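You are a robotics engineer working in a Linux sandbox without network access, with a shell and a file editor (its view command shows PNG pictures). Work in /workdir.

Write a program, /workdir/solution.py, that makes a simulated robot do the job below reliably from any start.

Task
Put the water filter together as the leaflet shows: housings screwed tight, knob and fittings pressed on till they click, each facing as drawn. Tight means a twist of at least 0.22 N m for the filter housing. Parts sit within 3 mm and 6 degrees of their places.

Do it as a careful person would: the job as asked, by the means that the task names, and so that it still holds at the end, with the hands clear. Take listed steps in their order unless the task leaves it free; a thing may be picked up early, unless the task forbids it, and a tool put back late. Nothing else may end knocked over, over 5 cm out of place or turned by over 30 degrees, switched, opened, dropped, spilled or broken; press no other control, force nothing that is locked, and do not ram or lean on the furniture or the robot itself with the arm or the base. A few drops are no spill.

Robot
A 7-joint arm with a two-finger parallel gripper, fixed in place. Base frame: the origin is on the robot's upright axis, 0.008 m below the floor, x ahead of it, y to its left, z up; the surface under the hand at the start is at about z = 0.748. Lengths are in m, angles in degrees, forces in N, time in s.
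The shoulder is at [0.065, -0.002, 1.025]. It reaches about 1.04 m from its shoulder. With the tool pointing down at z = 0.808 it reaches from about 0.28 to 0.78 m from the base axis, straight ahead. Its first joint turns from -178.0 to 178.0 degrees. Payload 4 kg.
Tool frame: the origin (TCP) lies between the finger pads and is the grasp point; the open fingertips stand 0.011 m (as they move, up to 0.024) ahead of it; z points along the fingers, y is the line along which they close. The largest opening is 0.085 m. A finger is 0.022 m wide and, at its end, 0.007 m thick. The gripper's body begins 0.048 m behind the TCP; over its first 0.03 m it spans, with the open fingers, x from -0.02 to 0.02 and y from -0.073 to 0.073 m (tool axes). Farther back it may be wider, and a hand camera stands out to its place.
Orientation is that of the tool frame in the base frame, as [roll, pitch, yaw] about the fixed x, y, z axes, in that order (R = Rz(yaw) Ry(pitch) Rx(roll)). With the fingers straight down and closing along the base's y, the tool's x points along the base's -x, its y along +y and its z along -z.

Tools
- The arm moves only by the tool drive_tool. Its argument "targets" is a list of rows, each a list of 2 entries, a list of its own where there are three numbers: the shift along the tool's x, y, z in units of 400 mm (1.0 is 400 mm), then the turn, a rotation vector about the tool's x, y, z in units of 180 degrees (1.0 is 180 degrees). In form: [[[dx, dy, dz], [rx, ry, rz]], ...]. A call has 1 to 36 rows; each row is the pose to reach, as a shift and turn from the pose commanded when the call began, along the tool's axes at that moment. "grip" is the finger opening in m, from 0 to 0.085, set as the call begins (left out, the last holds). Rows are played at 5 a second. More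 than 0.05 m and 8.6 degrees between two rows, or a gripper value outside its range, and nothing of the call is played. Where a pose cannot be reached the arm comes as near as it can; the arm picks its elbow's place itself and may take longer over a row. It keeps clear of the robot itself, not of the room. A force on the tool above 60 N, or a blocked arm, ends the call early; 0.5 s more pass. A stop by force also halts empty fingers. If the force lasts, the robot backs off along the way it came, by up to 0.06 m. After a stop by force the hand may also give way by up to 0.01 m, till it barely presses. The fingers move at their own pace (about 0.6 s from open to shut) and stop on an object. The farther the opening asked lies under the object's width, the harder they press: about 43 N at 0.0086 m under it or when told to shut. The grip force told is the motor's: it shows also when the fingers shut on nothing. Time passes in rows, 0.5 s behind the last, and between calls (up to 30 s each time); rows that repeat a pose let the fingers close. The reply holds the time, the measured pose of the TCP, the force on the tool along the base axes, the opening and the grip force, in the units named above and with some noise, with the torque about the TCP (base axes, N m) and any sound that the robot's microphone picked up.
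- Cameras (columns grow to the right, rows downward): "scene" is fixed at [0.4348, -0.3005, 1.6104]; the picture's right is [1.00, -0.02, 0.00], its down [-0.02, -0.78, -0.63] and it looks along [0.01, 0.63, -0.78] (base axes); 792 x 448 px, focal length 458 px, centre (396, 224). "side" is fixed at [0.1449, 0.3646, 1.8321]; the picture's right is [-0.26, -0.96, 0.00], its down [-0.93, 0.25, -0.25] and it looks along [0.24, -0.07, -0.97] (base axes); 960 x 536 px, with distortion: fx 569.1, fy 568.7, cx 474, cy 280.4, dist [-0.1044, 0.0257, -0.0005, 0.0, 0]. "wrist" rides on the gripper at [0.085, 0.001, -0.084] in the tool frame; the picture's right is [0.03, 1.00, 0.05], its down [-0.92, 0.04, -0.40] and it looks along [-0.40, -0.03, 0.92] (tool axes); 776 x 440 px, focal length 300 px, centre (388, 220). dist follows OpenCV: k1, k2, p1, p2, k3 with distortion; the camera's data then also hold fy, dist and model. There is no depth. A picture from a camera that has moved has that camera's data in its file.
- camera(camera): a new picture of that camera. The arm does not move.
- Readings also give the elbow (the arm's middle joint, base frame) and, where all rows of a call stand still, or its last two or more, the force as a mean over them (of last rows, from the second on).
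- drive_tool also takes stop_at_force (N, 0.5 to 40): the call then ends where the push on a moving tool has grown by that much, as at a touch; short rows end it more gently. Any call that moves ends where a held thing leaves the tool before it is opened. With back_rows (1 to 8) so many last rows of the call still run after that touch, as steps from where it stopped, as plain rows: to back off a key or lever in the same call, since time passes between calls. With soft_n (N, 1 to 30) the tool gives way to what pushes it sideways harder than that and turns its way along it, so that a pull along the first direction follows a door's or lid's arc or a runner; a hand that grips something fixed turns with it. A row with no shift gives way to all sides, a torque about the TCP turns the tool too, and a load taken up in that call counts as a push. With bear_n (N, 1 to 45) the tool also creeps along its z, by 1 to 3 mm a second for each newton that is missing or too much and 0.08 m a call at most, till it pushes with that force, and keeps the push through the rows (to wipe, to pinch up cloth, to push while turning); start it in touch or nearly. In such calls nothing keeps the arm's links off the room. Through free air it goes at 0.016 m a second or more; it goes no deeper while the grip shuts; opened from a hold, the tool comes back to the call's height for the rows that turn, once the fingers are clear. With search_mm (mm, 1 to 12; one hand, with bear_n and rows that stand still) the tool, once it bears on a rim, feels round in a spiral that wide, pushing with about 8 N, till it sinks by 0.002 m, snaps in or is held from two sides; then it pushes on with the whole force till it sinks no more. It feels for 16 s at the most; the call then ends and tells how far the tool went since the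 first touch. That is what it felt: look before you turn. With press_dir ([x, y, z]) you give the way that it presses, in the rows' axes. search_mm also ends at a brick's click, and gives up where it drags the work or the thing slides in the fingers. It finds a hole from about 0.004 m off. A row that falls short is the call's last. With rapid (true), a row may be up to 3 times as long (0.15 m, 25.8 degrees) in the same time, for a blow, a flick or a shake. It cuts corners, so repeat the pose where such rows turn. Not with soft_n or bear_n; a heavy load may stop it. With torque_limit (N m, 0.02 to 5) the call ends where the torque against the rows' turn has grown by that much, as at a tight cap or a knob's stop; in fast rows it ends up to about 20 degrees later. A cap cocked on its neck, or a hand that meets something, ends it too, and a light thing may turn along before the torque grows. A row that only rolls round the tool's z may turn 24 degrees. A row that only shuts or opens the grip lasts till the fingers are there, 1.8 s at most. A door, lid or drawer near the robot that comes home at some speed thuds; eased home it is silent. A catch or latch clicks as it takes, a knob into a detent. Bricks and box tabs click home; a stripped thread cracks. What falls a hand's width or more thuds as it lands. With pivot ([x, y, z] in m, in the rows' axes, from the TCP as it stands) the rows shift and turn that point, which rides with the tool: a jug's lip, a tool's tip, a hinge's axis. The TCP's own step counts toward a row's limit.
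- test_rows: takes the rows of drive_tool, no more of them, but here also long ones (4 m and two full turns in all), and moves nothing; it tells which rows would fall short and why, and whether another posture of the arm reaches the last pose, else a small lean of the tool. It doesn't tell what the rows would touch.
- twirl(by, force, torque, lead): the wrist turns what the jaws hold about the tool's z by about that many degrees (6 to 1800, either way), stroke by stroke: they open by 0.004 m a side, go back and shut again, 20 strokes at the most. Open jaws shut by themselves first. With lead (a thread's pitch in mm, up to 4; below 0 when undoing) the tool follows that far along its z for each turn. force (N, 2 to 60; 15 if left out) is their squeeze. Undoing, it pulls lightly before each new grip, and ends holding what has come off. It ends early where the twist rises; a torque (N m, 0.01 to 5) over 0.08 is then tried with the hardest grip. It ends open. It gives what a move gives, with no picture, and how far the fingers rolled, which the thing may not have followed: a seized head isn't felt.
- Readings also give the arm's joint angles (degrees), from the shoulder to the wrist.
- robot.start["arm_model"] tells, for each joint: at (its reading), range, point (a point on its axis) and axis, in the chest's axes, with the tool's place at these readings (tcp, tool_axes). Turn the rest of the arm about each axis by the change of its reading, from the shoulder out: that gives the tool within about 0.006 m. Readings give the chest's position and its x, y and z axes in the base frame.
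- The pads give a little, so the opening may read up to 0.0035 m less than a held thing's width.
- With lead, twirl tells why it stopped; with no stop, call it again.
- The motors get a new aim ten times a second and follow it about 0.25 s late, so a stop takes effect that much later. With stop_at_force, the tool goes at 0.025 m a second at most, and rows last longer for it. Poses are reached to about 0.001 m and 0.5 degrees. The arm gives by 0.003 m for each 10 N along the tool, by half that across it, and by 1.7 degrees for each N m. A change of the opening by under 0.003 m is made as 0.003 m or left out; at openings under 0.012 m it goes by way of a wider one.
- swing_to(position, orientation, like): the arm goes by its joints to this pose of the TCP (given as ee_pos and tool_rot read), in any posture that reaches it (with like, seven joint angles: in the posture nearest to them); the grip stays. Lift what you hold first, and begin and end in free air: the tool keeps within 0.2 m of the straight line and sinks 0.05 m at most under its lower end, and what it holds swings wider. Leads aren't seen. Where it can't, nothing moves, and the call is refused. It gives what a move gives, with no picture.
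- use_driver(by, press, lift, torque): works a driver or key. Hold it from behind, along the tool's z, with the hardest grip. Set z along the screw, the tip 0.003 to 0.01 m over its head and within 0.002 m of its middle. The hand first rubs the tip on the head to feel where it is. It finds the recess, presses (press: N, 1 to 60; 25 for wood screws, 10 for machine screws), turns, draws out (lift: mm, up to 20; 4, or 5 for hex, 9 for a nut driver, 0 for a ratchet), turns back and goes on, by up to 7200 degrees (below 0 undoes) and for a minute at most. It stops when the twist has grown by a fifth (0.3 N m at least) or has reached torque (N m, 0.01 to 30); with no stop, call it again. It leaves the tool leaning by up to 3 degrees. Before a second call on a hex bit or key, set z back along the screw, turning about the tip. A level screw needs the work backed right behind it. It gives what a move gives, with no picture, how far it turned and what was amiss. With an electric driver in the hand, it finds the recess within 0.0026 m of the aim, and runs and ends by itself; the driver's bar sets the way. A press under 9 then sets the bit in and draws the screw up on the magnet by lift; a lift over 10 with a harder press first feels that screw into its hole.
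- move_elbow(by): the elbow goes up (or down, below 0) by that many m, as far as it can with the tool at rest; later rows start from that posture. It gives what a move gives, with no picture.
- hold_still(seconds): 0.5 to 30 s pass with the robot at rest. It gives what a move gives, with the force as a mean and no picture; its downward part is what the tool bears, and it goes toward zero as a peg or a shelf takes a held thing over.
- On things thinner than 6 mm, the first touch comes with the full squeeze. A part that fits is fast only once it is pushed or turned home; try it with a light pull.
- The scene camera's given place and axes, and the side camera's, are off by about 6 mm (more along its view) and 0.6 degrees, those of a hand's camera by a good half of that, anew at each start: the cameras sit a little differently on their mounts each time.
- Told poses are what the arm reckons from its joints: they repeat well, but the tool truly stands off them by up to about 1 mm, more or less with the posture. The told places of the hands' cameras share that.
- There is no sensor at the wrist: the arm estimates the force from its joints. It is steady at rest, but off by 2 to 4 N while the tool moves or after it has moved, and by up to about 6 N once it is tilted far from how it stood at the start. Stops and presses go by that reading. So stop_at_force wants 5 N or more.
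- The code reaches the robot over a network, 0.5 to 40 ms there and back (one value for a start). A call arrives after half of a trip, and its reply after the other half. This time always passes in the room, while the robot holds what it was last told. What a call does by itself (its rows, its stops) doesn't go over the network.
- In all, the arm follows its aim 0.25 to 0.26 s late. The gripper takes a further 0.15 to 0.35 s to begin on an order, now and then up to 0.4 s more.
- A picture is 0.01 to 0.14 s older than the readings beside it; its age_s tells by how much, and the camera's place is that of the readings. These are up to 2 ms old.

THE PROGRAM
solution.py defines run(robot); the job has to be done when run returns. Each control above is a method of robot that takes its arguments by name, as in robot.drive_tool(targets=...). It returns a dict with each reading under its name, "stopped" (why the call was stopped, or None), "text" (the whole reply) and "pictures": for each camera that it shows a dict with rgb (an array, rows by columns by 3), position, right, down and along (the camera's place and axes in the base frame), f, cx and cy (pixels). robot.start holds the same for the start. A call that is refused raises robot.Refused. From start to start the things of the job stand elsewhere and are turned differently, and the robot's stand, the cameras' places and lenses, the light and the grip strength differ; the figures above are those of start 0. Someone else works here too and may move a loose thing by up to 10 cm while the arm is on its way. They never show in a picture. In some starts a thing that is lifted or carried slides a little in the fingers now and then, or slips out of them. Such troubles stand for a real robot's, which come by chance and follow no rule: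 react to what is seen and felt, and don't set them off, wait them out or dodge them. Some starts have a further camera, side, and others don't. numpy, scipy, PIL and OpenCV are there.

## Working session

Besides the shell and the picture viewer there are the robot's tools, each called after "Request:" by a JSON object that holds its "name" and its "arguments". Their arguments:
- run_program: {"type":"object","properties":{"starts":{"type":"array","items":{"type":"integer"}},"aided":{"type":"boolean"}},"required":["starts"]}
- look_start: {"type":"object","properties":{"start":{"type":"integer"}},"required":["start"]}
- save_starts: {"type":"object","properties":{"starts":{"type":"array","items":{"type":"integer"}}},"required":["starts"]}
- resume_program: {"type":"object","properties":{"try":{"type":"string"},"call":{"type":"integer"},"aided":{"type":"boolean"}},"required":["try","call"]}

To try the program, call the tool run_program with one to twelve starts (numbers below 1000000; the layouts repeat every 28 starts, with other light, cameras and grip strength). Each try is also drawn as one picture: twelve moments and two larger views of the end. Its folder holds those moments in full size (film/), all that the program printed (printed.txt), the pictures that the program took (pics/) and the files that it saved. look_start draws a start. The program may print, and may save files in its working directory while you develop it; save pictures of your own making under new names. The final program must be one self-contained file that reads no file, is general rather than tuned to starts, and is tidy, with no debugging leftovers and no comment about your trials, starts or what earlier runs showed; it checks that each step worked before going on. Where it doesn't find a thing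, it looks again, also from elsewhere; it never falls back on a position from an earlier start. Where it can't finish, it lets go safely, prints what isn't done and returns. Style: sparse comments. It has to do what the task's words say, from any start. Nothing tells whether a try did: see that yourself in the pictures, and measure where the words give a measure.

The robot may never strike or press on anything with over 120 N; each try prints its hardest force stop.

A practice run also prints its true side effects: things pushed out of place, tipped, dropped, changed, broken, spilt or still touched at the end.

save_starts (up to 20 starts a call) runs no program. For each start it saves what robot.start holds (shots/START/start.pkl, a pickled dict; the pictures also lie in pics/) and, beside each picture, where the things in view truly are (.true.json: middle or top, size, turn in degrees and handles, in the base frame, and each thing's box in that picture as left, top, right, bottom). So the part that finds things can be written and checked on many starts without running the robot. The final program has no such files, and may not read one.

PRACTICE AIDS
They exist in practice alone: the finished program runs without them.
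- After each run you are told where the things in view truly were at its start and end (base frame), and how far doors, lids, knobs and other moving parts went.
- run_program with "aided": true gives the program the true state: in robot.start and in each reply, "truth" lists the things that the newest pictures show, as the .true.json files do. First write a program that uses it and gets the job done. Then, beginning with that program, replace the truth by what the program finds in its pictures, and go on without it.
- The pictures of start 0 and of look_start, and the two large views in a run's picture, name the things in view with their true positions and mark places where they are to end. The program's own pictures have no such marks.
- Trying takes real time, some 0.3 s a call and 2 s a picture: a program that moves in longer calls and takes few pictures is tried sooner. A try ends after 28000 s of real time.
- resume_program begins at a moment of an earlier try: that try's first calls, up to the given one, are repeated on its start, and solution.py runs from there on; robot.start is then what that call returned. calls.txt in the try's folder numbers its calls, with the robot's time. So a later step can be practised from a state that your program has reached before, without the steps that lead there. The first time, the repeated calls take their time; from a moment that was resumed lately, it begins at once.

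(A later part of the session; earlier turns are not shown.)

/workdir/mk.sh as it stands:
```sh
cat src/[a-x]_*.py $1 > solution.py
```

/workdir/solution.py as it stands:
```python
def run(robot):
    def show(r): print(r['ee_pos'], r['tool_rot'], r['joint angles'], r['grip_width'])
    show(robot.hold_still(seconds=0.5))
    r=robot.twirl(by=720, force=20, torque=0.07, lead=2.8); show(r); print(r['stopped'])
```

View /workdir/v/z.png

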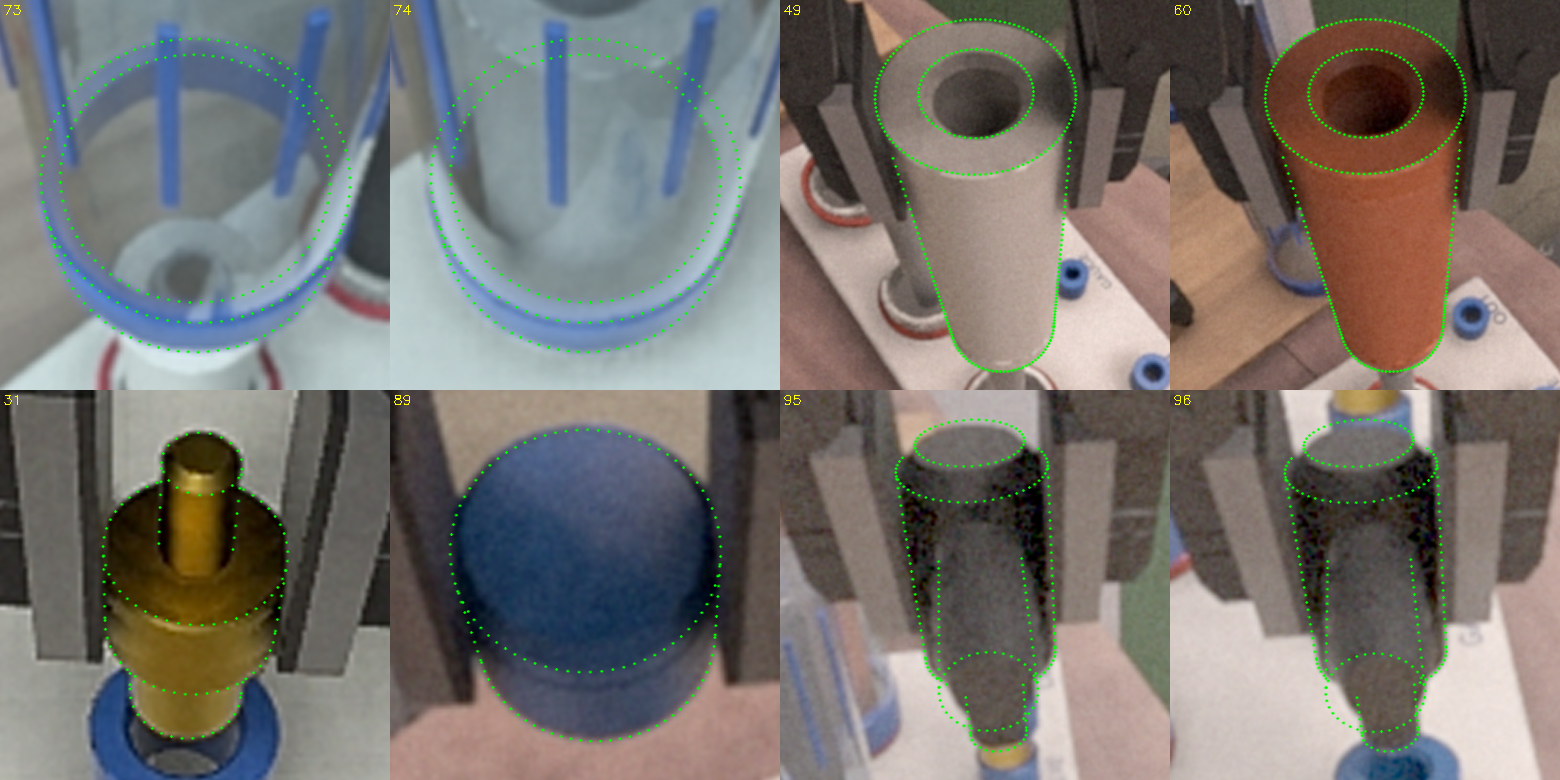

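```bash
cd /workdir && sh mk.sh && wc -l src/*.py && cat src/a_arm.py src/b_vision.py
```

```text
  202 src/a_arm.py
  253 src/b_vision.py
   80 src/c_base.py
  272 src/d_parts.py
   63 src/e_plan.py
  109 src/m_job.py
  303 src/n_steps.py
   56 src/x_dbg.py
 1338 total
from copy import copy
from dataclasses import dataclass
from functools import cached_property

import cv2
import numpy as np
from scipy import ndimage
from scipy.optimize import differential_evolution, least_squares
from scipy.spatial.transform import Rotation

UP = np.array([0.0, 0.0, 1.0])


def rotvec(v):
    return cv2.Rodrigues(np.asarray(v, float))[0]


def rot_z(deg):
    return rotvec(UP * np.radians(deg))


def heading(deg):
    return rot_z(deg)[:, 0]


def bearing(v):
    return float(np.degrees(np.arctan2(v[1], v[0])))


def wrap(deg, period=360.0):
    return (deg + period / 2) % period - period / 2


def unit(v):
    return v / np.linalg.norm(v, axis=-1, keepdims=True)


def angle_between(A, B):
    return np.degrees(Rotation.from_matrix(A.T @ B).magnitude())


def tool_down(yaw, lean=0.0):
    """Fingers down, camera towards yaw; lean tips the wrist over to the camera's side."""
    return rot_z(yaw) @ rotvec([0, np.radians(lean), 0]) @ np.diag([1.0, -1.0, -1.0])


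class Kinematics:
    def __init__(self, start):
        model = start["arm_model"]
        chest = np.array(start["chest position"])
        self.zero = np.array(model["at"])
        self.limits = np.array(model["range"])
        self.points = np.array(model["point"]) + chest
        self.axes = unit(np.array(model["axis"]))
        self.tcp = np.array(model["tcp"]) + chest
        self.rot = Rotation.from_euler("xyz", start["tool_rot"], degrees=True).as_matrix()

    def azimuth(self, p):
        return bearing(np.asarray(p)[:2] - self.points[0, :2])

    def forward(self, q):
        R, t, axes, points = np.eye(3), np.zeros(3), [], []
        for axis, point, angle in zip(self.axes, self.points, np.radians(q - self.zero)):
            axes.append(R @ axis)
            points.append(R @ point + t)
            step = rotvec(axis * angle)
            t = t + R @ (point - step @ point)
            R = R @ step
        p = R @ self.tcp + t
        jacobian = np.vstack([np.cross(axes, p - np.array(points)).T, np.array(axes).T])
        return p, R @ self.rot, jacobian

    def inverse(self, p, R, swivel):
        """Joint angles with the elbow up and the third joint at swivel, or None."""
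        az = self.azimuth(p)
        q = np.array([az, 40, swivel, 70, -0.7 * swivel, 70, wrap(bearing(R[:, 1]) + 90 - az)], float)
        free = [0, 1, 3, 4, 5, 6]
        for _ in range(40):
            at, rot, jacobian = self.forward(q)
            error = np.r_[p - at, Rotation.from_matrix(R @ rot.T).as_rotvec()]
            if np.abs(error).max() < 1e-4:
                q[6] = wrap(q[6])
                return q
            J = jacobian[:, free]
            step = np.degrees(np.linalg.solve(J.T @ J + 1e-5 * np.eye(6), J.T @ error))
            q[free] += step * min(1.0, 25 / np.abs(step).max())
            q[3] = max(q[3], 1.0)
        return None

    def posture(self, p, R, margin=12.0):
        """The most upright posture that keeps clear of the joints' ends, or None."""
        margins = np.array([5, 5, 5, 6, 5, 3, margin])
        for swivel in (0, 12, -12, 24, -24, 36, -36, 50, -50, 65, -65):
            q = self.inverse(np.asarray(p, float), R, swivel)
            if q is None and swivel == 0:
                break
            if q is not None and (q > self.limits[:, 0] + margins).all() and (q < self.limits[:, 1] - margins).all():
                return q
        return None

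    def within_reach(self, p, R, pivot):
        """The pose, tipped about pivot towards the robot as far as it takes to reach it."""
        for tip in range(0, 45, 4):
            turn = rotvec(heading(self.azimuth(p) - 90) * np.radians(tip))
            pose = pivot + turn @ (p - pivot), turn @ R
            if self.posture(*pose) is not None:
                return pose
        return p, R


class Arm:
    def __init__(self, robot):
        self.robot = robot
        self.kin = Kinematics(robot.start)
        self.clicks = 0
        self.note(robot.start)
        self.settle()

    def note(self, reply):
        self.reply = reply
        self.p = np.array(reply["ee_pos"])
        self.R = Rotation.from_euler("xyz", reply["tool_rot"], degrees=True).as_matrix()
        self.q = np.array(reply["joint angles"])
        self.force = np.array(reply["force"])
        self.twist = reply["torque"][2]
        self.width = reply["grip_width"]
        self.clicks += any("snap" in line or "click" in line for line in reply["text"].splitlines() if "heard" in line)
        return reply

    def settle(self):
        """Counts further moves from where the tool is, which takes out the error that it stands with."""
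        self.aim_p, self.aim_R = self.p, self.R

    def play(self, poses, **options):
        rows = [[(self.aim_R.T @ (p - self.aim_p) / 0.4).tolist(),
                 (Rotation.from_matrix(self.aim_R.T @ R).as_rotvec() / np.pi).tolist()] for p, R in poses]
        reply = self.note(self.robot.drive_tool(targets=rows, **options))
        cut_short = reply["stopped"] or "out of reach" in reply["text"]
        self.aim_p, self.aim_R = (self.p, self.R) if cut_short else poses[-1]
        return not cut_short

    def follow(self, poses, **options):
        return all(self.play(poses[k:k + 36], **options) for k in range(0, len(poses), 36))

    def line(self, p, R=None, step=0.03, dwell=0, **options):
        p0, R0 = self.aim_p, self.aim_R
        spin = Rotation.from_matrix(R0.T @ (R0 if R is None else R)).as_rotvec()
        n = int(max(np.linalg.norm(p - p0) / step, np.degrees(np.linalg.norm(spin)) / 8)) + 1
        poses = [(p0 + (p - p0) * k / n, R0 @ rotvec(spin * k / n)) for k in range(1, n + 1)]
        return self.follow(poses + poses[-1:] * dwell, **options)

    def wrist_turn(self, p, R):
        return wrap(bearing(R[:, 1]) + 90 - self.kin.azimuth(p))

    def arc(self, p, R, **options):
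        """Goes round the robot's axis to a pose, the way that keeps the wrist off its joint's end."""
        hub = self.kin.points[0] * [1, 1, 0]
        ends, leans = [], []
        for at, rot in ((self.aim_p, self.aim_R), (p, R)):
            azimuth, turn = self.kin.azimuth(at), self.wrist_turn(at, rot)
            ends.append(np.array([azimuth, np.linalg.norm((at - hub)[:2]), at[2], turn]))
            leans.append(Rotation.from_matrix(rot_z(-azimuth) @ rot @ tool_down(turn).T).as_rotvec())

        def pose(t):
            azimuth, radius, z, turn = ends[0] + (ends[1] - ends[0]) * t
            lean = rotvec(leans[0] + (leans[1] - leans[0]) * t)
            return hub + heading(azimuth) * radius + UP * z, rot_z(azimuth) @ lean @ tool_down(turn)

        fine = [pose(t) for t in np.linspace(0, 1, 21)]
        pace = max(max(np.linalg.norm(b[0] - a[0]) / 0.035, angle_between(a[1], b[1]) / 8) for a, b in zip(fine, fine[1:]))
        return self.follow([pose(t) for t in np.linspace(0, 1, int(20 * pace) + 2)[1:]] + [(p, R)], **options)

    def swing(self, p, R, q):
        euler = Rotation.from_matrix(R).as_euler("xyz", degrees=True)
        try:
            self.note(self.robot.swing_to(position=p.tolist(), orientation=euler.tolist(), like=q.tolist()))
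        except self.robot.Refused:
            log('refused', p, q)
            return False
        self.aim_p, self.aim_R = (self.p, self.R) if self.reply["stopped"] else (p, R)
        return not self.reply["stopped"]

    def travel(self, p, R, **options):
        """A move through free air. Near the wrist's end the elbow has to be swung out, and back afterwards."""
        def eased(at, rot, side):
            return rot @ rot_z(wrap(self.wrist_turn(at, rot) - side * 150))

        if abs(self.q[2]) > 15 or abs(self.wrist_turn(self.aim_p, self.aim_R)) > 163:
            near_end = abs(self.wrist_turn(self.aim_p, self.aim_R)) > 150
            home = eased(self.aim_p, self.aim_R, np.sign(self.q[6])) if near_end else self.aim_R
            q = self.kin.posture(self.aim_p, home)
            if q is None or not self.swing(self.aim_p, home, q):
                self.line(self.aim_p, home)
        q = self.kin.posture(p, R)
        if q is None:
            return False
        if q[2] == 0 and abs(self.wrist_turn(p, R)) <= 163:
            return self.arc(p, R, **options)
        return self.arc(p, eased(p, R, np.sign(q[6])), **options) and (self.swing(p, R, q) or self.line(p, R))

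    def grip(self, width):
        self.play([(self.aim_p, self.aim_R)], grip=float(np.clip(width, 0, 0.085)))


GAMMA = 1.7


def fingertip_reach(width):
    """How far the fingertips stand ahead of the TCP at this opening."""
    return float(np.interp(width, [0, 0.02, 0.04, 0.06, 0.085], [0.0243, 0.0238, 0.0218, 0.0182, 0.011]))


def box_corners(x, y, z):
    return np.array([[i, j, k] for i in x for j in y for k in z], float)


def finger_boxes(width):
    tip, half = fingertip_reach(width), width / 2
    boxes = [box_corners((-0.0125, 0.0125), (half - 0.001, half + 0.009), (tip - 0.04, tip + 0.001)),
             box_corners((-0.0125, 0.0125), (half, half + 0.02), (tip - 0.04, tip - 0.012)),
             box_corners((-0.021, 0.021), (0, half + 0.05), (-0.06, tip - 0.04))]
    return boxes + [box * [1, -1, 1] for box in boxes]


class View:
    """A picture with its camera. mount is the shared correction (shift, turn) in the camera's axes."""

    def __init__(self, picture, mount=None, hand=None):
        self.rgb = picture["rgb"].astype(np.float32)
        self.told_eye = np.array(picture["position"], float)
        u, _, vt = np.linalg.svd(np.array([picture[k] for k in ("right", "down", "along")]).T)
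        self.told_axes = u @ vt
        self.focal = np.array([picture["f"], picture.get("fy", picture["f"])])
        self.centre = np.array([picture["cx"], picture["cy"]]) - 0.5
        self.dist = np.array(picture.get("dist", np.zeros(5)), float)
        self.mount = np.zeros(6) if mount is None else mount
        self.hand = hand

    @property
    def eye(self):
        return self.told_eye + self.told_axes @ self.mount[:3]

    @property
    def axes(self):
        return self.told_axes @ rotvec(self.mount[3:])

    def project(self, points):
        local = (points - self.eye) @ self.axes
        flat = local[..., :2] / np.maximum(local[..., 2:], 1e-3)
        if self.dist.any():
            r2 = np.minimum((flat ** 2).sum(-1, keepdims=True), 2.0)
            flat = flat * (1 + self.dist[0] * r2 + self.dist[1] * r2 ** 2)
        return flat * self.focal + self.centre

    def rays(self, pixels):
        flat = (np.asarray(pixels, float) - self.centre) / self.focal
        if self.dist.any():
            flat = cv2.undistortPoints(flat.reshape(-1, 1, 2), np.eye(3), self.dist).reshape(flat.shape)
        return unit(np.concatenate([flat, np.ones_like(flat[..., :1])], -1) @ self.axes.T)

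    def on_plane(self, pixels, z):
        rays = self.rays(pixels)
        return self.eye + rays * (z - self.eye[2]) / np.minimum(rays[..., 2:], -1e-3)

    @cached_property
    def clear(self):
        """1 where the picture isn't covered by the fingers."""
        mask = np.zeros(self.rgb.shape[:2], np.uint8)
        mask[3:-3, 3:-3] = 1
        if self.hand:
            p, R, width = self.hand
            for box in finger_boxes(width):
                cv2.fillConvexPoly(mask, cv2.convexHull(self.project(p + box @ R.T).astype(np.int32)), 0)
        return cv2.erode(mask, np.ones((3, 3), np.uint8)).astype(np.float32)

    @cached_property
    def light(self):
        return (self.rgb / 255) ** GAMMA

    @cached_property
    def tint(self):
        """Colour without brightness, in which shading makes no edges."""
        smooth = cv2.GaussianBlur(self.rgb, (0, 0), 0.7) + 8
        return smooth / smooth.sum(2, keepdims=True)


def in_hand(views):
    """The mean of these pictures, as seen from the tool's frame."""
    axes = np.mean([v.hand[1].T @ v.told_axes for v in views], 0)
    picture = dict(zip(("right", "down", "along"), axes.T), f=views[0].focal[0],
                   cx=views[0].centre[0] + 0.5, cy=views[0].centre[1] + 0.5,
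                   position=np.mean([(v.told_eye - v.hand[0]) @ v.hand[1] for v in views], 0),
                   rgb=255 * np.mean([v.light for v in views], 0) ** (1 / GAMMA))
    return View(picture, views[0].mount)


def sample(image, pixels):
    flat = pixels.reshape(-1, 2).astype(np.float32)
    padded = np.vstack([flat, np.zeros((1024 - len(flat) % 1024, 2), np.float32)]).reshape(-1, 1024, 2)
    values = cv2.remap(image, padded, None, cv2.INTER_LINEAR)
    return values.reshape(-1, *image.shape[2:])[:len(flat)].reshape(pixels.shape[:-1] + image.shape[2:])


def rod(a, b, radius, edges="s", bore=0.0, end_radius=None):
    """A round solid from a to b in mm. edges: s sides, a and b the ends' rims, h the bore's rim at b."""
    a, b = (np.array([0, 0, e] if np.isscalar(e) else e, float) for e in (a, b))
    return a, b, radius, radius if end_radius is None else end_radius, bore, edges


class Body:
    """A shape made of rods, with its place and size."""

    by_tint = False

    def __init__(self, shape, p, R, scale):
        self.shape, self.p, self.R, self.scale = shape, np.array(p, float), R, scale

    def at(self, p, R):
        moved = copy(self)
        moved.p, moved.R = np.array(p, float), R
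        return moved

    def turned(self, turn, pivot, shift=0.0):
        return self.at(pivot + turn @ (self.p - pivot) + shift, turn @ self.R)

    def spun(self, deg):
        return self.at(self.p, self.R @ rot_z(deg))

    def seen_from(self, p, R):
        return self.at((self.p - p) @ R, R.T @ self.R)

    def carried_to(self, p, R):
        return self.at(p + R @ self.p, R @ self.R)

    def world(self, local):
        return self.p + np.asarray(local) * (self.scale / 1000) @ self.R.T

    def local(self, world):
        return (world - self.p) @ self.R * (1000 / self.scale)

    def contains(self, world, margin):
        points = self.local(world)
        inside = np.zeros(points.shape[:-1], bool)
        for a, b, ra, rb, bore, _ in self.shape:
            length = np.linalg.norm(b - a)
            along = (points - a) @ (b - a) / length
            off = np.sqrt(np.maximum(((points - a) ** 2).sum(-1) - along ** 2, 0))
            radius = ra + (rb - ra) * np.clip(along / length, 0, 1)
            inside |= ((along > -margin) & (along < length + margin) & (off < radius + margin)
                       & (off >= (bore - margin if bore else 0)))
        return inside

    def outline(self, view, others=(), spacing=2.5):
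        """The edge points (local mm) that this view sees, with their tangents."""
        eye = self.local(view.eye)
        points, tangents = [], []
        for a, b, ra, rb, bore, edges in self.shape:
            axis = unit(b - a)
            across = (eye - a) - axis * ((eye - a) @ axis)
            u = unit(across + 1e-9)
            v = np.cross(axis, u)
            step = spacing * np.linalg.norm(eye - (a + b) / 2) / view.focal[0]
            for key, centre, radius in (("a", a, ra), ("b", b, rb), ("h", b, bore)):
                if key in edges:
                    angle = np.linspace(0, 2 * np.pi, max(8, int(2 * np.pi * radius / step)), endpoint=False)[:, None]
                    points.append(centre + radius * (np.cos(angle) * u + np.sin(angle) * v))
                    tangents.append(np.cos(angle) * v - np.sin(angle) * u)
            length = np.linalg.norm(b - a)
            cos = (ra + (rb - ra) * ((eye - a) @ axis) / length) / (np.linalg.norm(across) + 1e-9)
            if "s" in edges and abs(cos) < 0.95:
                count = max(1, round(length * np.linalg.norm(across) / np.linalg.norm(eye - (a + b) / 2) / step))
                t = (np.arange(count)[:, None] + 0.5) / count
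                for side in (1, -1) if ra else (1,):
                    normal = cos * u + side * np.sqrt(1 - cos ** 2) * v
                    line = b - a + (rb - ra) * normal
                    points.append(a + ra * normal + t * line)
                    tangents.append(np.tile(unit(line), (count, 1)))
        points, tangents = np.vstack(points), np.vstack(tangents)
        world = self.world(points)
        towards = unit(view.eye - world)[:, None]
        seen = ~self.contains(world[:, None] + towards * np.geomspace(5e-4, 0.12, 24)[:, None], -0.03).any(1)
        for other in others:
            steps = np.arange(0.003, np.linalg.norm(view.eye - self.p), 0.005)[:, None]
            seen &= ~other.contains(world[:, None] + towards * steps, 0.7).any(1)
        return points[seen], tangents[seen]


def surface_points(body):
    points = []
    for a, b, ra, _, _, _ in body.shape:
        u = unit(np.cross(b - a, [0.31, 0.53, 0.79]))
        v = np.cross(unit(b - a), u)
        angle = np.linspace(0, 2 * np.pi, max(4, int(ra)), endpoint=False)[:, None]
        for centre in np.linspace(a, b, 2 + int(np.linalg.norm(b - a) / 12)):
            points.append(centre + ra * (np.cos(angle) * u + np.sin(angle) * v))
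    return body.world(np.vstack(points))


def project_edges(view, body, points, tangents):
    pixels = view.project(body.world(points))
    along = unit(view.project(body.world(points + 0.1 * tangents)) - pixels + 1e-12)
    return pixels, along[:, ::-1] * [1, -1]


def match_edges(view, body, reach, others=()):
    """Pairs outline points with the nearest strong edge: points, edge pixels, normals, weights."""
    points, tangents = body.outline(view, others)
    pixels, normals = project_edges(view, body, points, tangents)
    keep = sample(view.clear, pixels) > 0.99
    points, pixels, normals = points[keep], pixels[keep], normals[keep]
    offsets = np.arange(-reach - 1.5, reach + 1.51, 0.5)
    line = pixels[:, None] + offsets[:, None] * normals[:, None]
    along = (normals[:, ::-1] * [1, -1])[:, None]
    profile = sum(sample(view.tint if body.by_tint else view.light, line + k * along) for k in (-1, 0, 1)) / 3
    gain = 50 if body.by_tint else 9 / (profile.mean((1, 2))[:, None] + 0.02) ** 0.7
    slope = gain * np.linalg.norm(profile[:, 2:] - profile[:, :-2], axis=-1)
    left, mid, right = slope[:, :-2], slope[:, 1:-1], slope[:, 2:]
    offsets = offsets[2:-2]
    merit = np.sqrt(mid) * ((mid >= left) & (mid >= right)) * np.exp(-0.5 * (offsets / reach) ** 2)
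    pick = np.arange(len(points)), merit.argmax(1)
    bend = np.minimum(left[pick] - 2 * mid[pick] + right[pick], -1e-6)
    shift = offsets[pick[1]] + np.clip(0.25 * (left[pick] - right[pick]) / bend, -0.5, 0.5)
    weights = np.clip((mid[pick] - 0.4) / 1.6, 0, 1) * (merit[pick] > 0)
    return points, pixels + shift[:, None] * normals, normals, weights


def edge_errors(view, body, match):
    points, pixels, normals, _ = match
    return ((view.project(body.world(points)) - pixels) * normals).sum(1)


def fit_edges(build, spread, views, reaches=(5, 3, 1.5), others=(), emphasis=None):
    """Finds the x for which build(x), a body or one for each view, lies on the pictures' edges.

    Gives that and the share of its outline that has an edge under it."""
    spread = np.asarray(spread, float)
    x = np.zeros(len(spread))

    def bodies(y):
        built = build(y * spread)
        return built if isinstance(built, list) else [built] * len(views)

    def errors(y):
        return np.concatenate([edge_errors(*each) for each in zip(views, bodies(y), matches)])

    def residuals(y):
        error = errors(y) / (0.25 * reach)
        return np.r_[np.sign(error) * np.sqrt(np.log1p(error ** 2)) * weights * 0.6, y]

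    for reach in reaches:
        matches = [match_edges(view, body, reach, others) for view, body in zip(views, bodies(x))]
        weights = np.concatenate([m[3] * k for m, k in zip(matches, emphasis or [1] * len(views))])
        x = least_squares(residuals, x, method="lm", xtol=1e-5, ftol=1e-5, max_nfev=25 * (len(x) + 1)).x
    hits = (np.abs(errors(x)) < 0.8) & (weights > 0.2)
    return build(x * spread), (hits.mean() if len(hits) > 15 else 0.0)
```

```bash
cd /workdir && cat src/c_base.py src/d_parts.py
```

```text
# The base's axes: x runs from IN to OUT, y from the ports to the sockets, z up from its underside.
PLATE_TOP, PORT_TOP, SOCKET_TOP = 28.0, 44.3, 41.6
PORTS = np.array([[-110.0, -40, 0], [-41, -40, 0], [41, -40, 0], [110, -40, 0]])
SOCKETS = np.array([[-82.0, 29, 0], [0, 29, 0], [82, 29, 0]])
PORT_SHAPES = [rod(at + UP * PLATE_TOP, at + UP * PORT_TOP, radius, "sab", radius - 5.5)
               for at, radius in zip(PORTS, (10.2, 9.15, 12.0, 11.15))]
SOCKET_SHAPES = [rod(at + UP * PLATE_TOP, at + UP * SOCKET_TOP, 22.85, "sah", 19.07) for at in SOCKETS]
FINGER_EDGES = [rod(np.multiply(a, [1, side, 1]), np.multiply(b, [1, side, 1]), 0) for side in (1, -1) for a, b in (
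    ((-11.1, 42.55, -18), (-11.1, 42.55, 7)), ((-8, 42.33, 11), (8, 42.33, 11)), ((11, 44.3, 7.95), (11, 48.3, 7.95)),
    ((11, 48.9, 3), (11, 48.9, 8)), ((11, 44.5, -26.05), (11, 48, -26.05)), ((11, 43.95, -24), (11, 43.95, 6)))]


def blue_spots(view):
    red, _, blue = cv2.split(cv2.GaussianBlur(view.rgb, (0, 0), 0.8))
    mask = ((blue - red) / (blue + red + 20) > 0.27) & (view.clear > 0)
    mask = cv2.morphologyEx(mask.astype(np.uint8), cv2.MORPH_CLOSE, np.ones((3, 3), np.uint8))
    contours = cv2.findContours(mask, cv2.RETR_EXTERNAL, cv2.CHAIN_APPROX_SIMPLE)[0]
    moments = [cv2.moments(cv2.convexHull(c)) for c in contours]
    moments = sorted((m for m in moments if m["m00"] > 10), key=lambda m: -m["m00"])[:30]
    return np.array([[m["m10"] / m["m00"], m["m01"] / m["m00"]] for m in moments]).reshape(-1, 2)


def spot_base(view, table):
    """A row of blue ports beside a pale plate: (merit, rough base, port numbers, their pixels) or None."""
    pixels = blue_spots(view)
    spots = view.on_plane(pixels, table + 0.038)
    plate = np.array([[x, y, PLATE_TOP] for x in (-120, -41, 41, 120) for y in (-15, 10, 35, 55)])
    best = None
    for i, j in np.ndindex(len(spots), len(spots)):
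        for m, n in ((0, 3), (0, 2), (1, 3)):
            scale = 1000 * np.linalg.norm(spots[j] - spots[i]) / (PORTS[n, 0] - PORTS[m, 0])
            if not 0.82 < scale < 1.25:
                continue
            R = rot_z(bearing(spots[j] - spots[i]))
            base = Body(PORT_SHAPES + SOCKET_SHAPES, spots[i] - UP * 0.038 - R @ PORTS[m] * scale / 1000, R, scale)
            gaps = np.linalg.norm((base.world(PORTS)[:, None] - spots)[..., :2], axis=-1)
            ports = np.flatnonzero(gaps.min(1) < 0.009)
            if len(ports) < 3:
                continue
            at = view.project(base.world(plate))
            colours = sample(view.rgb, at)[sample(view.clear, at) > 0.5]
            pale = colours.min(1) / np.percentile(view.rgb[::8, ::8].min(2), 97)
            if len(pale) >= 6 and np.median(pale) > 0.55:
                merit = len(ports) + 5 * np.minimum(pale, 1.1).mean() - 50 * gaps.min(1)[ports].sum()
                if best is None or merit > best[0]:
                    best = merit, base, ports, pixels[gaps.argmin(1)[ports]]
    return best


def calibrate(views, base, mount):
    """Fits the base's pose and size together with the hand camera's true seat on its bracket."""
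    def builder(start, seat):
        def build(x):
            mount[:] = seat + x[5:11]
            return Body(start.shape, start.p + x[:3], rot_z(x[3]) @ start.R, start.scale + x[4])
        return build

    sightings = [(view, found) for view in views if (found := spot_base(view, base.p[2]))
                 and np.linalg.norm(found[1].p - base.p) < 0.05]
    if len(sightings) < 3:
        return base, 0.0
    spread = np.array([0.03, 0.03, 0.03, 10, 0.1] + [0.004] * 3 + [0.007] * 3)
    rough = builder(base, np.zeros(6))

    def residuals(y):
        centres = rough(y * spread).world(PORTS + UP * 37)
        return np.concatenate([(v.project(centres[found[2]]) - found[3]).ravel() / 2 for v, found in sightings] + [y / 2])

    base = rough(least_squares(residuals, np.zeros(11), loss="soft_l1").x * spread)
    base, _ = fit_edges(builder(base, mount.copy()), spread, views, reaches=(6, 4, 2.5))
    fine = builder(base, mount.copy())

    def with_fingers(x):
        return [fine(x)] * len(views) + [Body(FINGER_EDGES, np.zeros(3), rot_z(x[11]), 1.0)]

    bodies, quality = fit_edges(with_fingers, [*spread, 0.3], views + [in_hand(views)], (5, 3, 2, 1.5),
                                emphasis=[1] * len(views) + [1.5])
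    return bodies[0], quality


BOARD_TOP = 14.5


def chain(points, radius):
    return [rod(a, b, radius) for a, b in zip(points, points[1:])]


def circle(radius, z, count):
    return [heading(a) * radius + UP * z for a in np.linspace(0, 360, count + 1)]


@dataclass(eq=False)
class Kind:
    """A sort of part, in mm from the middle of its foot, facing as it does on the base."""
    name: str
    shape: list
    colour: str
    swatch: list                    # points that show its colour
    width: float                    # across the place where it is gripped
    grip_point: tuple
    grip_depth: float               # from that point to the fingertips
    grip_axis: tuple = (0, 0, 1)
    grips: tuple = ((0, 0),)        # the hand's (yaw, roll) on it, the best first
    is_round: bool = True
    rest: float = 0.0               # height of its foot over the board
    by_tint: bool = False


def cartridge(colour):
    return Kind(f"{colour} cartridge", [rod(0, 102.5, 17.35, "sab", 7.8)], colour,
                circle(13.5, 102, 6) + [UP * z for z in (10, 25, 40, 55, 70)], 34.6, (0, 0, 90), 13)


def grips(yaws, rolls):
    return tuple((yaw, roll) for roll in rolls for yaw in yaws)


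NECK = [(0, -y, z) for y, z in ((0, 54), (0, 112), (0.9, 121), (4.5, 129.3), (11.2, 135.8), (19.4, 139.9), (28.5, 141.2),
                                (38, 141), (48, 138.6), (54.6, 131.2), (56.3, 121), (56.2, 104))]
RING = Kind("sealing ring", chain(circle(25.25, 2.4, 24), 2.35), "red", circle(25.2, 2.4, 12), 4.7, (0, 25.2, 2.4), 3.5, (1, 0, 0),
            tuple((yaw, side * roll) for roll in (16, 22, 10, 28, 0) for yaw, side in ((0, -1), (180, 1))), rest=7.3, by_tint=True)
TUBE = Kind("core tube", [rod(0, 113, 7.35, "sabh", 4.9)], "grey", [UP * z for z in range(8, 108, 11)], 14.6, (0, 0, 100), 16)
CARTRIDGES = [cartridge(colour) for colour in ("white", "black", "orange")]
HOUSING = Kind("filter housing", [rod(0, 14.6, 27.15, "sabh", 23.35)], "blue", circle(25.5, 11, 12), 53.5, (0, 0, 103), 13)
CORE = Kind("valve core", [rod(0, 15, 6.1, "sa"), rod(15, 26.6, 9.55, "sb"), rod(26.6, 38.6, 3.6, "sb")], "brass",
            circle(6, 24, 6), 19.4, (0, 0, 23), 5, rest=1.0)
KNOB = Kind("knob", [rod(0.5, 17.2, 12.8, "sab")], "blue", circle(8, 10, 6), 25.6, (0, 0, 11), 7)
ELBOW = Kind("hose elbow", [rod(0, 15, 4.3, "sa"), rod(15, 42.4, 9.2, "sab"), rod(42.4, 45.4, 9.2, "b", end_radius=6.5),
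                            rod((-8, 0, 34.3), (-34.3, 0, 34.3), 5.0, "sb")], "black",
             [(0, 0, 22), (4, 0, 36), (0, 4, 36), (0, -4, 36)] + [(-x, 0, 34) for x in (12, 18, 24, 30)],
             18.5, (0, 0, 34), 13, grips=grips((180, 0), (0, 5, -5, 10, -10)), is_round=False, rest=1.5)
GAUGE = Kind("pressure gauge", [rod(0, 15, 3.35, "sa"), rod(15, 29, 7.8, "sa"), rod((0, -8, 46.5), (0, 8, 46.5), 19.4, "sab"),
                                rod((0, -8, 46.5), (0, -9.5, 46.5), 16.8, "b")],
             "grey", [(x, y, z) for x, z in ((-14, 47), (14, 47), (0, 61), (0, 36)) for y in (-4, 4)],
             39.0, (0, 0, 46.5), 11, (0, 1, 0), grips((-90,), (0, 6, -6, 12, -12)), is_round=False, rest=1.0)
SPOUT = Kind("spout", [rod(0, 14.5, 5.2, ""), rod(14.5, 50.3, 9.6, "sab"), rod(50.3, 54, 9.6, "", end_radius=5)] + chain(NECK, 3.8),
             "chrome", [UP * z for z in (16, 52, 70, 90)] + NECK[1::2], 8.2, (0, 0, 122), 14,
             grips=grips((90, -90), (0, 3, -3)), is_round=False, rest=2.0)
RAILS = Kind("rails", [rod((-18, y, 0), (18, y, 0), 0) for y in (-13.5, -9.5, 9.5, 13.5)], "", [(0, 0, 0)], 0, (0, 0, 0), 0)
HOUSING_BOWL = rod(0, 117, 27.5, "")
SEARCH_ORDER = [HOUSING, RING, *CARTRIDGES[::-1], KNOB, CORE, TUBE, SPOUT, ELBOW, GAUGE]


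class Part(Body):
    def __init__(self, kind, p, R, scale):
        super().__init__(kind.shape, p, R, scale)
        self.kind, self.by_tint = kind, kind.by_tint
        self.width = kind.width * scale / 1000
        self.radius = self.width / 2 + kind.grip_point[1] * scale / 1000

    @property
    def grip_point(self):
        return self.world(self.kind.grip_point)

    @property
    def hull(self):
        return Body([HOUSING_BOWL], self.p, self.R, self.scale) if self.kind is HOUSING else self

    @property
    def skin(self):
        return surface_points(self.hull)


def ramp(value, zero, one):
    return np.clip((value - zero) / (one - zero), 0, 1)


def edge_field(view):
    """Edge strength (0 to 1) times the cosine and sine of twice the edge normal's angle."""
    logs = np.log(cv2.GaussianBlur(view.rgb, (0, 0), 0.7) + 20)
    gx, gy = (cv2.Sobel(logs, -1, *order) / 8 for order in ((1, 0), (0, 1)))
    field = np.dstack([(gx * gx - gy * gy).sum(2), 2 * (gx * gy).sum(2)])
    return field / ((gx * gx + gy * gy).sum(2, keepdims=True) + 0.13 ** 2)


class Finder:
    """Looks for parts in a set of views, first by colour and then by outline."""

    def __init__(self, views, white, scale):
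        self.views, self.white, self.scale = views, white, scale
        self.fields = [edge_field(view) for view in views]

    def colour_map(self, number, colour):
        rgb = (cv2.GaussianBlur(self.views[number].rgb, (0, 0), 1.0) + 8) / self.white
        red, yellow = np.log(rgb[..., 0] / rgb[..., 1]), np.log(rgb[..., 1] / rgb[..., 2])
        bright = rgb.mean(2) / np.median(rgb[::8, ::8].mean(2))
        grey = ramp(np.abs(red + yellow), 0.3, 0.14) * ramp(np.abs(red - yellow), 0.4, 0.2)
        likeness = {
            "red": lambda: ramp(red - 0.3 * yellow, 0.27, 0.45),
            "orange": lambda: ramp(red + 0.6 * yellow, 0.42, 0.65),
            "brass": lambda: ramp(yellow, 0.45, 0.8),
            "blue": lambda: ramp(red + yellow, 0.0, -0.4),
            "grey": lambda: grey,
            "black": lambda: grey * ramp(bright, 1.25, 0.85),
            "white": lambda: ramp(np.abs(red + yellow), 0.42, 0.25) * ramp(bright, 0.6, 1.3),
            "chrome": lambda: ramp(red + yellow, -0.1, 0.05) * ramp(
                cv2.GaussianBlur(np.linalg.norm(self.fields[number], axis=2), (0, 0), 2.5), 0.1, 0.55),
        }[colour]()
        return cv2.GaussianBlur(likeness.astype(np.float32), (0, 0), 1.0)

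    def colour_score(self, maps, part, shifts):
        points = part.world(part.kind.swatch) + shifts[:, None]
        total, weight = 0.0, 0.3
        for view, image in zip(self.views, maps):
            pixels = view.project(points)
            clear = sample(view.clear, pixels)
            total, weight = total + (sample(image, pixels) * clear).mean(1), weight + clear.mean(1)
        return total / weight

    def edge_score(self, part, shifts):
        total, weight = np.zeros(len(shifts)), 0.3
        for view, field in zip(self.views, self.fields):
            if not sample(view.clear, view.project(part.world(part.kind.swatch))).any():
                continue
            points, tangents = part.outline(view)
            nx, ny = project_edges(view, part, points, tangents)[1].T
            pixels = view.project(part.world(points) + shifts[:, None])
            clear = sample(view.clear, pixels)
            along = (sample(field, pixels) * np.c_[nx * nx - ny * ny, 2 * nx * ny]).sum(2)
            total, weight = total + (along * clear).mean(1), weight + clear.mean(1)
        return total / weight

    def find(self, kind, poses, centre, radius, taken=(), tries=10):
        """Candidates as (score, part), best first. poses lists the (rotation, foot height) it may rest in."""
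        maps = [self.colour_map(n, kind.colour) for n in range(len(self.views))]
        standing_out = [image - 0.6 * cv2.blur(image, (41, 41)) for image in maps]
        cells = grid(radius, 0.004) + centre * [1, 1, 0]
        side = round(len(cells) ** 0.5)
        free = np.linalg.norm((cells - centre)[:, :2], axis=1) < radius
        for at, keep_off in taken:
            free &= np.linalg.norm((cells - at)[:, :2], axis=1) > keep_off
        scores = np.zeros((len(poses), len(cells)))
        for row, (R, z) in zip(scores, poses):
            row[free] = self.colour_score(standing_out, Part(kind, UP * z, R, self.scale), cells[free])
        best = scores.max(0)
        peaks = np.flatnonzero((best == ndimage.maximum_filter(best.reshape(side, side), 5).ravel()) & (best > 0.12))
        shifts, found = grid(0.0075, 0.0015), []
        for peak in peaks[np.argsort(-best[peaks])][:tries]:
            options = []
            for number in np.argsort(-scores[:, peak])[:10]:
                part = Part(kind, cells[peak] + UP * poses[number][1], poses[number][0], self.scale)
                score = self.edge_score(part, shifts) * np.sqrt(self.colour_score(maps, part, shifts))
                options.append((score.max(), part.at(part.p + shifts[score.argmax()], part.R)))
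            found.append(max(options, key=lambda option: option[0]))
        distinct = []
        for score, part in sorted(found, key=lambda option: -option[0]):
            if all(np.linalg.norm((part.p - other.p)[:2]) > max(0.018, 1.6 * part.radius) for _, other in distinct):
                distinct.append((score, part))
        return distinct


def grid(radius, step):
    line = np.arange(-round(radius / step), round(radius / step) + 1) * step
    return np.array([[x, y, 0] for x in line for y in line])


def standing_poses(kind, z):
    sag = rotvec([np.radians(3.5 if kind is SPOUT else 0), 0, 0])
    yaws = [0] if kind.is_round else range(0, 180 if kind is GAUGE else 360, 10 if kind is SPOUT else 15)
    return [(rot_z(yaw) @ sag, z) for yaw in yaws]


def plate_colour(views, base):
    points = base.world([[x, y, PLATE_TOP] for x in (-120, -75, 0, 75, 120) for y in (-20, -10)])
    colour = np.median(np.vstack([sample(view.rgb, view.project(points)) for view in views]), 0) + 8
    return colour / colour.mean()


def face_forward(gauge, views):
    """The gauge's outline is alike from both sides; its white dial tells them apart."""
    def dial_brightness(part):
        points = part.world([(x, -9.5, 46.5 + z) for x in (-8, 0, 8) for z in (-4, 5)])
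        total = 0.0
        for view in views:
            pixels = view.project(points)
            facing = max(0.0, unit(points[2] - view.eye) @ part.R[:, 1] - 0.1)
            contrast = np.log((sample(view.rgb, pixels).min(1) + 8) / (np.median(view.rgb[::8, ::8]) + 8))
            total += facing * (contrast * sample(view.clear, pixels)).mean()
        return total

    return max(gauge, gauge.spun(180), key=dial_brightness)


def along_rails(ring, finder):
    """Spins a ring's axes so that x runs along the two rails under it; its y sides then hang free."""
    def score(part):
        return finder.edge_score(Part(RAILS, part.p, part.R, part.scale), grid(0.006, 0.001)).max()

    return max((ring.spun(deg) for deg in range(0, 180, 6)), key=score)


def ring_on_socket(seated, finder):
    """The likeliest way for a ring to lie on its socket: flat on the plate, on the rim, or caught aslant."""
    middle = seated.world(UP * 2.4)
    slants = [seated.turned(rotvec(heading(yaw) * np.radians(tilt)), middle, UP * seated.radius * np.radians(tilt) + UP * lift)
              for tilt, lift in ((7, 0), (14, 0), (14, 0.003), (7, 0.007)) for yaw in range(0, 360, 30)]
    shifts = grid(0.001, 0.001)
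    maps = [finder.colour_map(n, RING.colour) for n in range(len(finder.views))]
    return max([seated, seated.at(seated.p + UP * 0.012, seated.R)] + slants,
               key=lambda ring: (finder.edge_score(ring, shifts) * finder.colour_score(maps, ring, shifts)).max())


def fit_part(part, views, others=(), reaches=(5, 3, 1.5)):
    tilt = 0.02 if part.kind.rest else 0.004
    spread = [0.003, 0.003, 0.0007, tilt, tilt, 1e-6 if part.kind.is_round else 0.06]
    return fit_edges(lambda x: part.at(part.p + x[:3], part.R @ rotvec(x[3:])), spread, views, reaches, others)


class Fingers:
    """What the fingers hide, in the tool's frame."""

    def __init__(self, width):
        self.boxes = finger_boxes(width + 0.004)

    def contains(self, points, margin):
        return np.any([((points > box[0]) & (points < box[-1])).all(-1)
                       for box in np.sort(self.boxes, axis=1)], axis=0)


def fit_held(held, view):
    """Where the part sits in the fingers: it can shift and pivot between the pads and roll about its gripped axis."""
    picture, fingers = in_hand([view]), [Fingers(view.hand[2])]
    field = cv2.GaussianBlur(edge_field(picture), (0, 0), 1.5)
    points, tangents = held.outline(picture, fingers)
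    nx, ny = project_edges(picture, held, points, tangents)[1].T
    pivot, axis = held.grip_point, held.R @ held.kind.grip_axis
    limits = np.array([0.008, 0.012, 0.3, 1e-6 if held.kind.is_round and held.kind is not RING else 0.45])

    def motion(x):
        x = np.atleast_2d(x.T) * limits
        turn = Rotation.from_rotvec(x[:, 2:3] * [0, 1, 0]) * Rotation.from_rotvec(x[:, 3:] * axis)
        return turn.as_matrix(), x[:, [0, 0, 1]] * [1, 0, 1]

    def misfit(x):
        turn, shift = motion(x)
        moved = (held.world(points) - pivot) @ turn.transpose(0, 2, 1) + (pivot + shift)[:, None]
        match = (sample(field, picture.project(moved)) * np.c_[nx * nx - ny * ny, 2 * nx * ny]).sum(2).mean(1)
        return -match * (1 - 0.1 * np.abs(x).sum(0))

    def polish(start):
        def build(x):
            return start.turned(rotvec(x[3:6] + axis * x[6]), start.grip_point, x[:3])
        return fit_edges(build, [1e-3, 2e-4, 3e-4, 0.004, 0.015, 0.004, limits[3] / 6], [picture], (3, 2, 1.5), fingers)

    best = differential_evolution(misfit, [(-1, 1)] * 4, popsize=40, maxiter=50, x0=np.zeros(4), seed=0,
                                  vectorized=True, updating="deferred", polish=False)
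    (turn,), (shift,) = motion(best.x)
    near, far = polish(held), polish(held.turned(turn, pivot, shift))
    log('     held', rel(near[0], held), round(near[1], 2), rel(far[0], held), round(far[1], 2))
    return far if far[1] > near[1] + 0.13 else near
```

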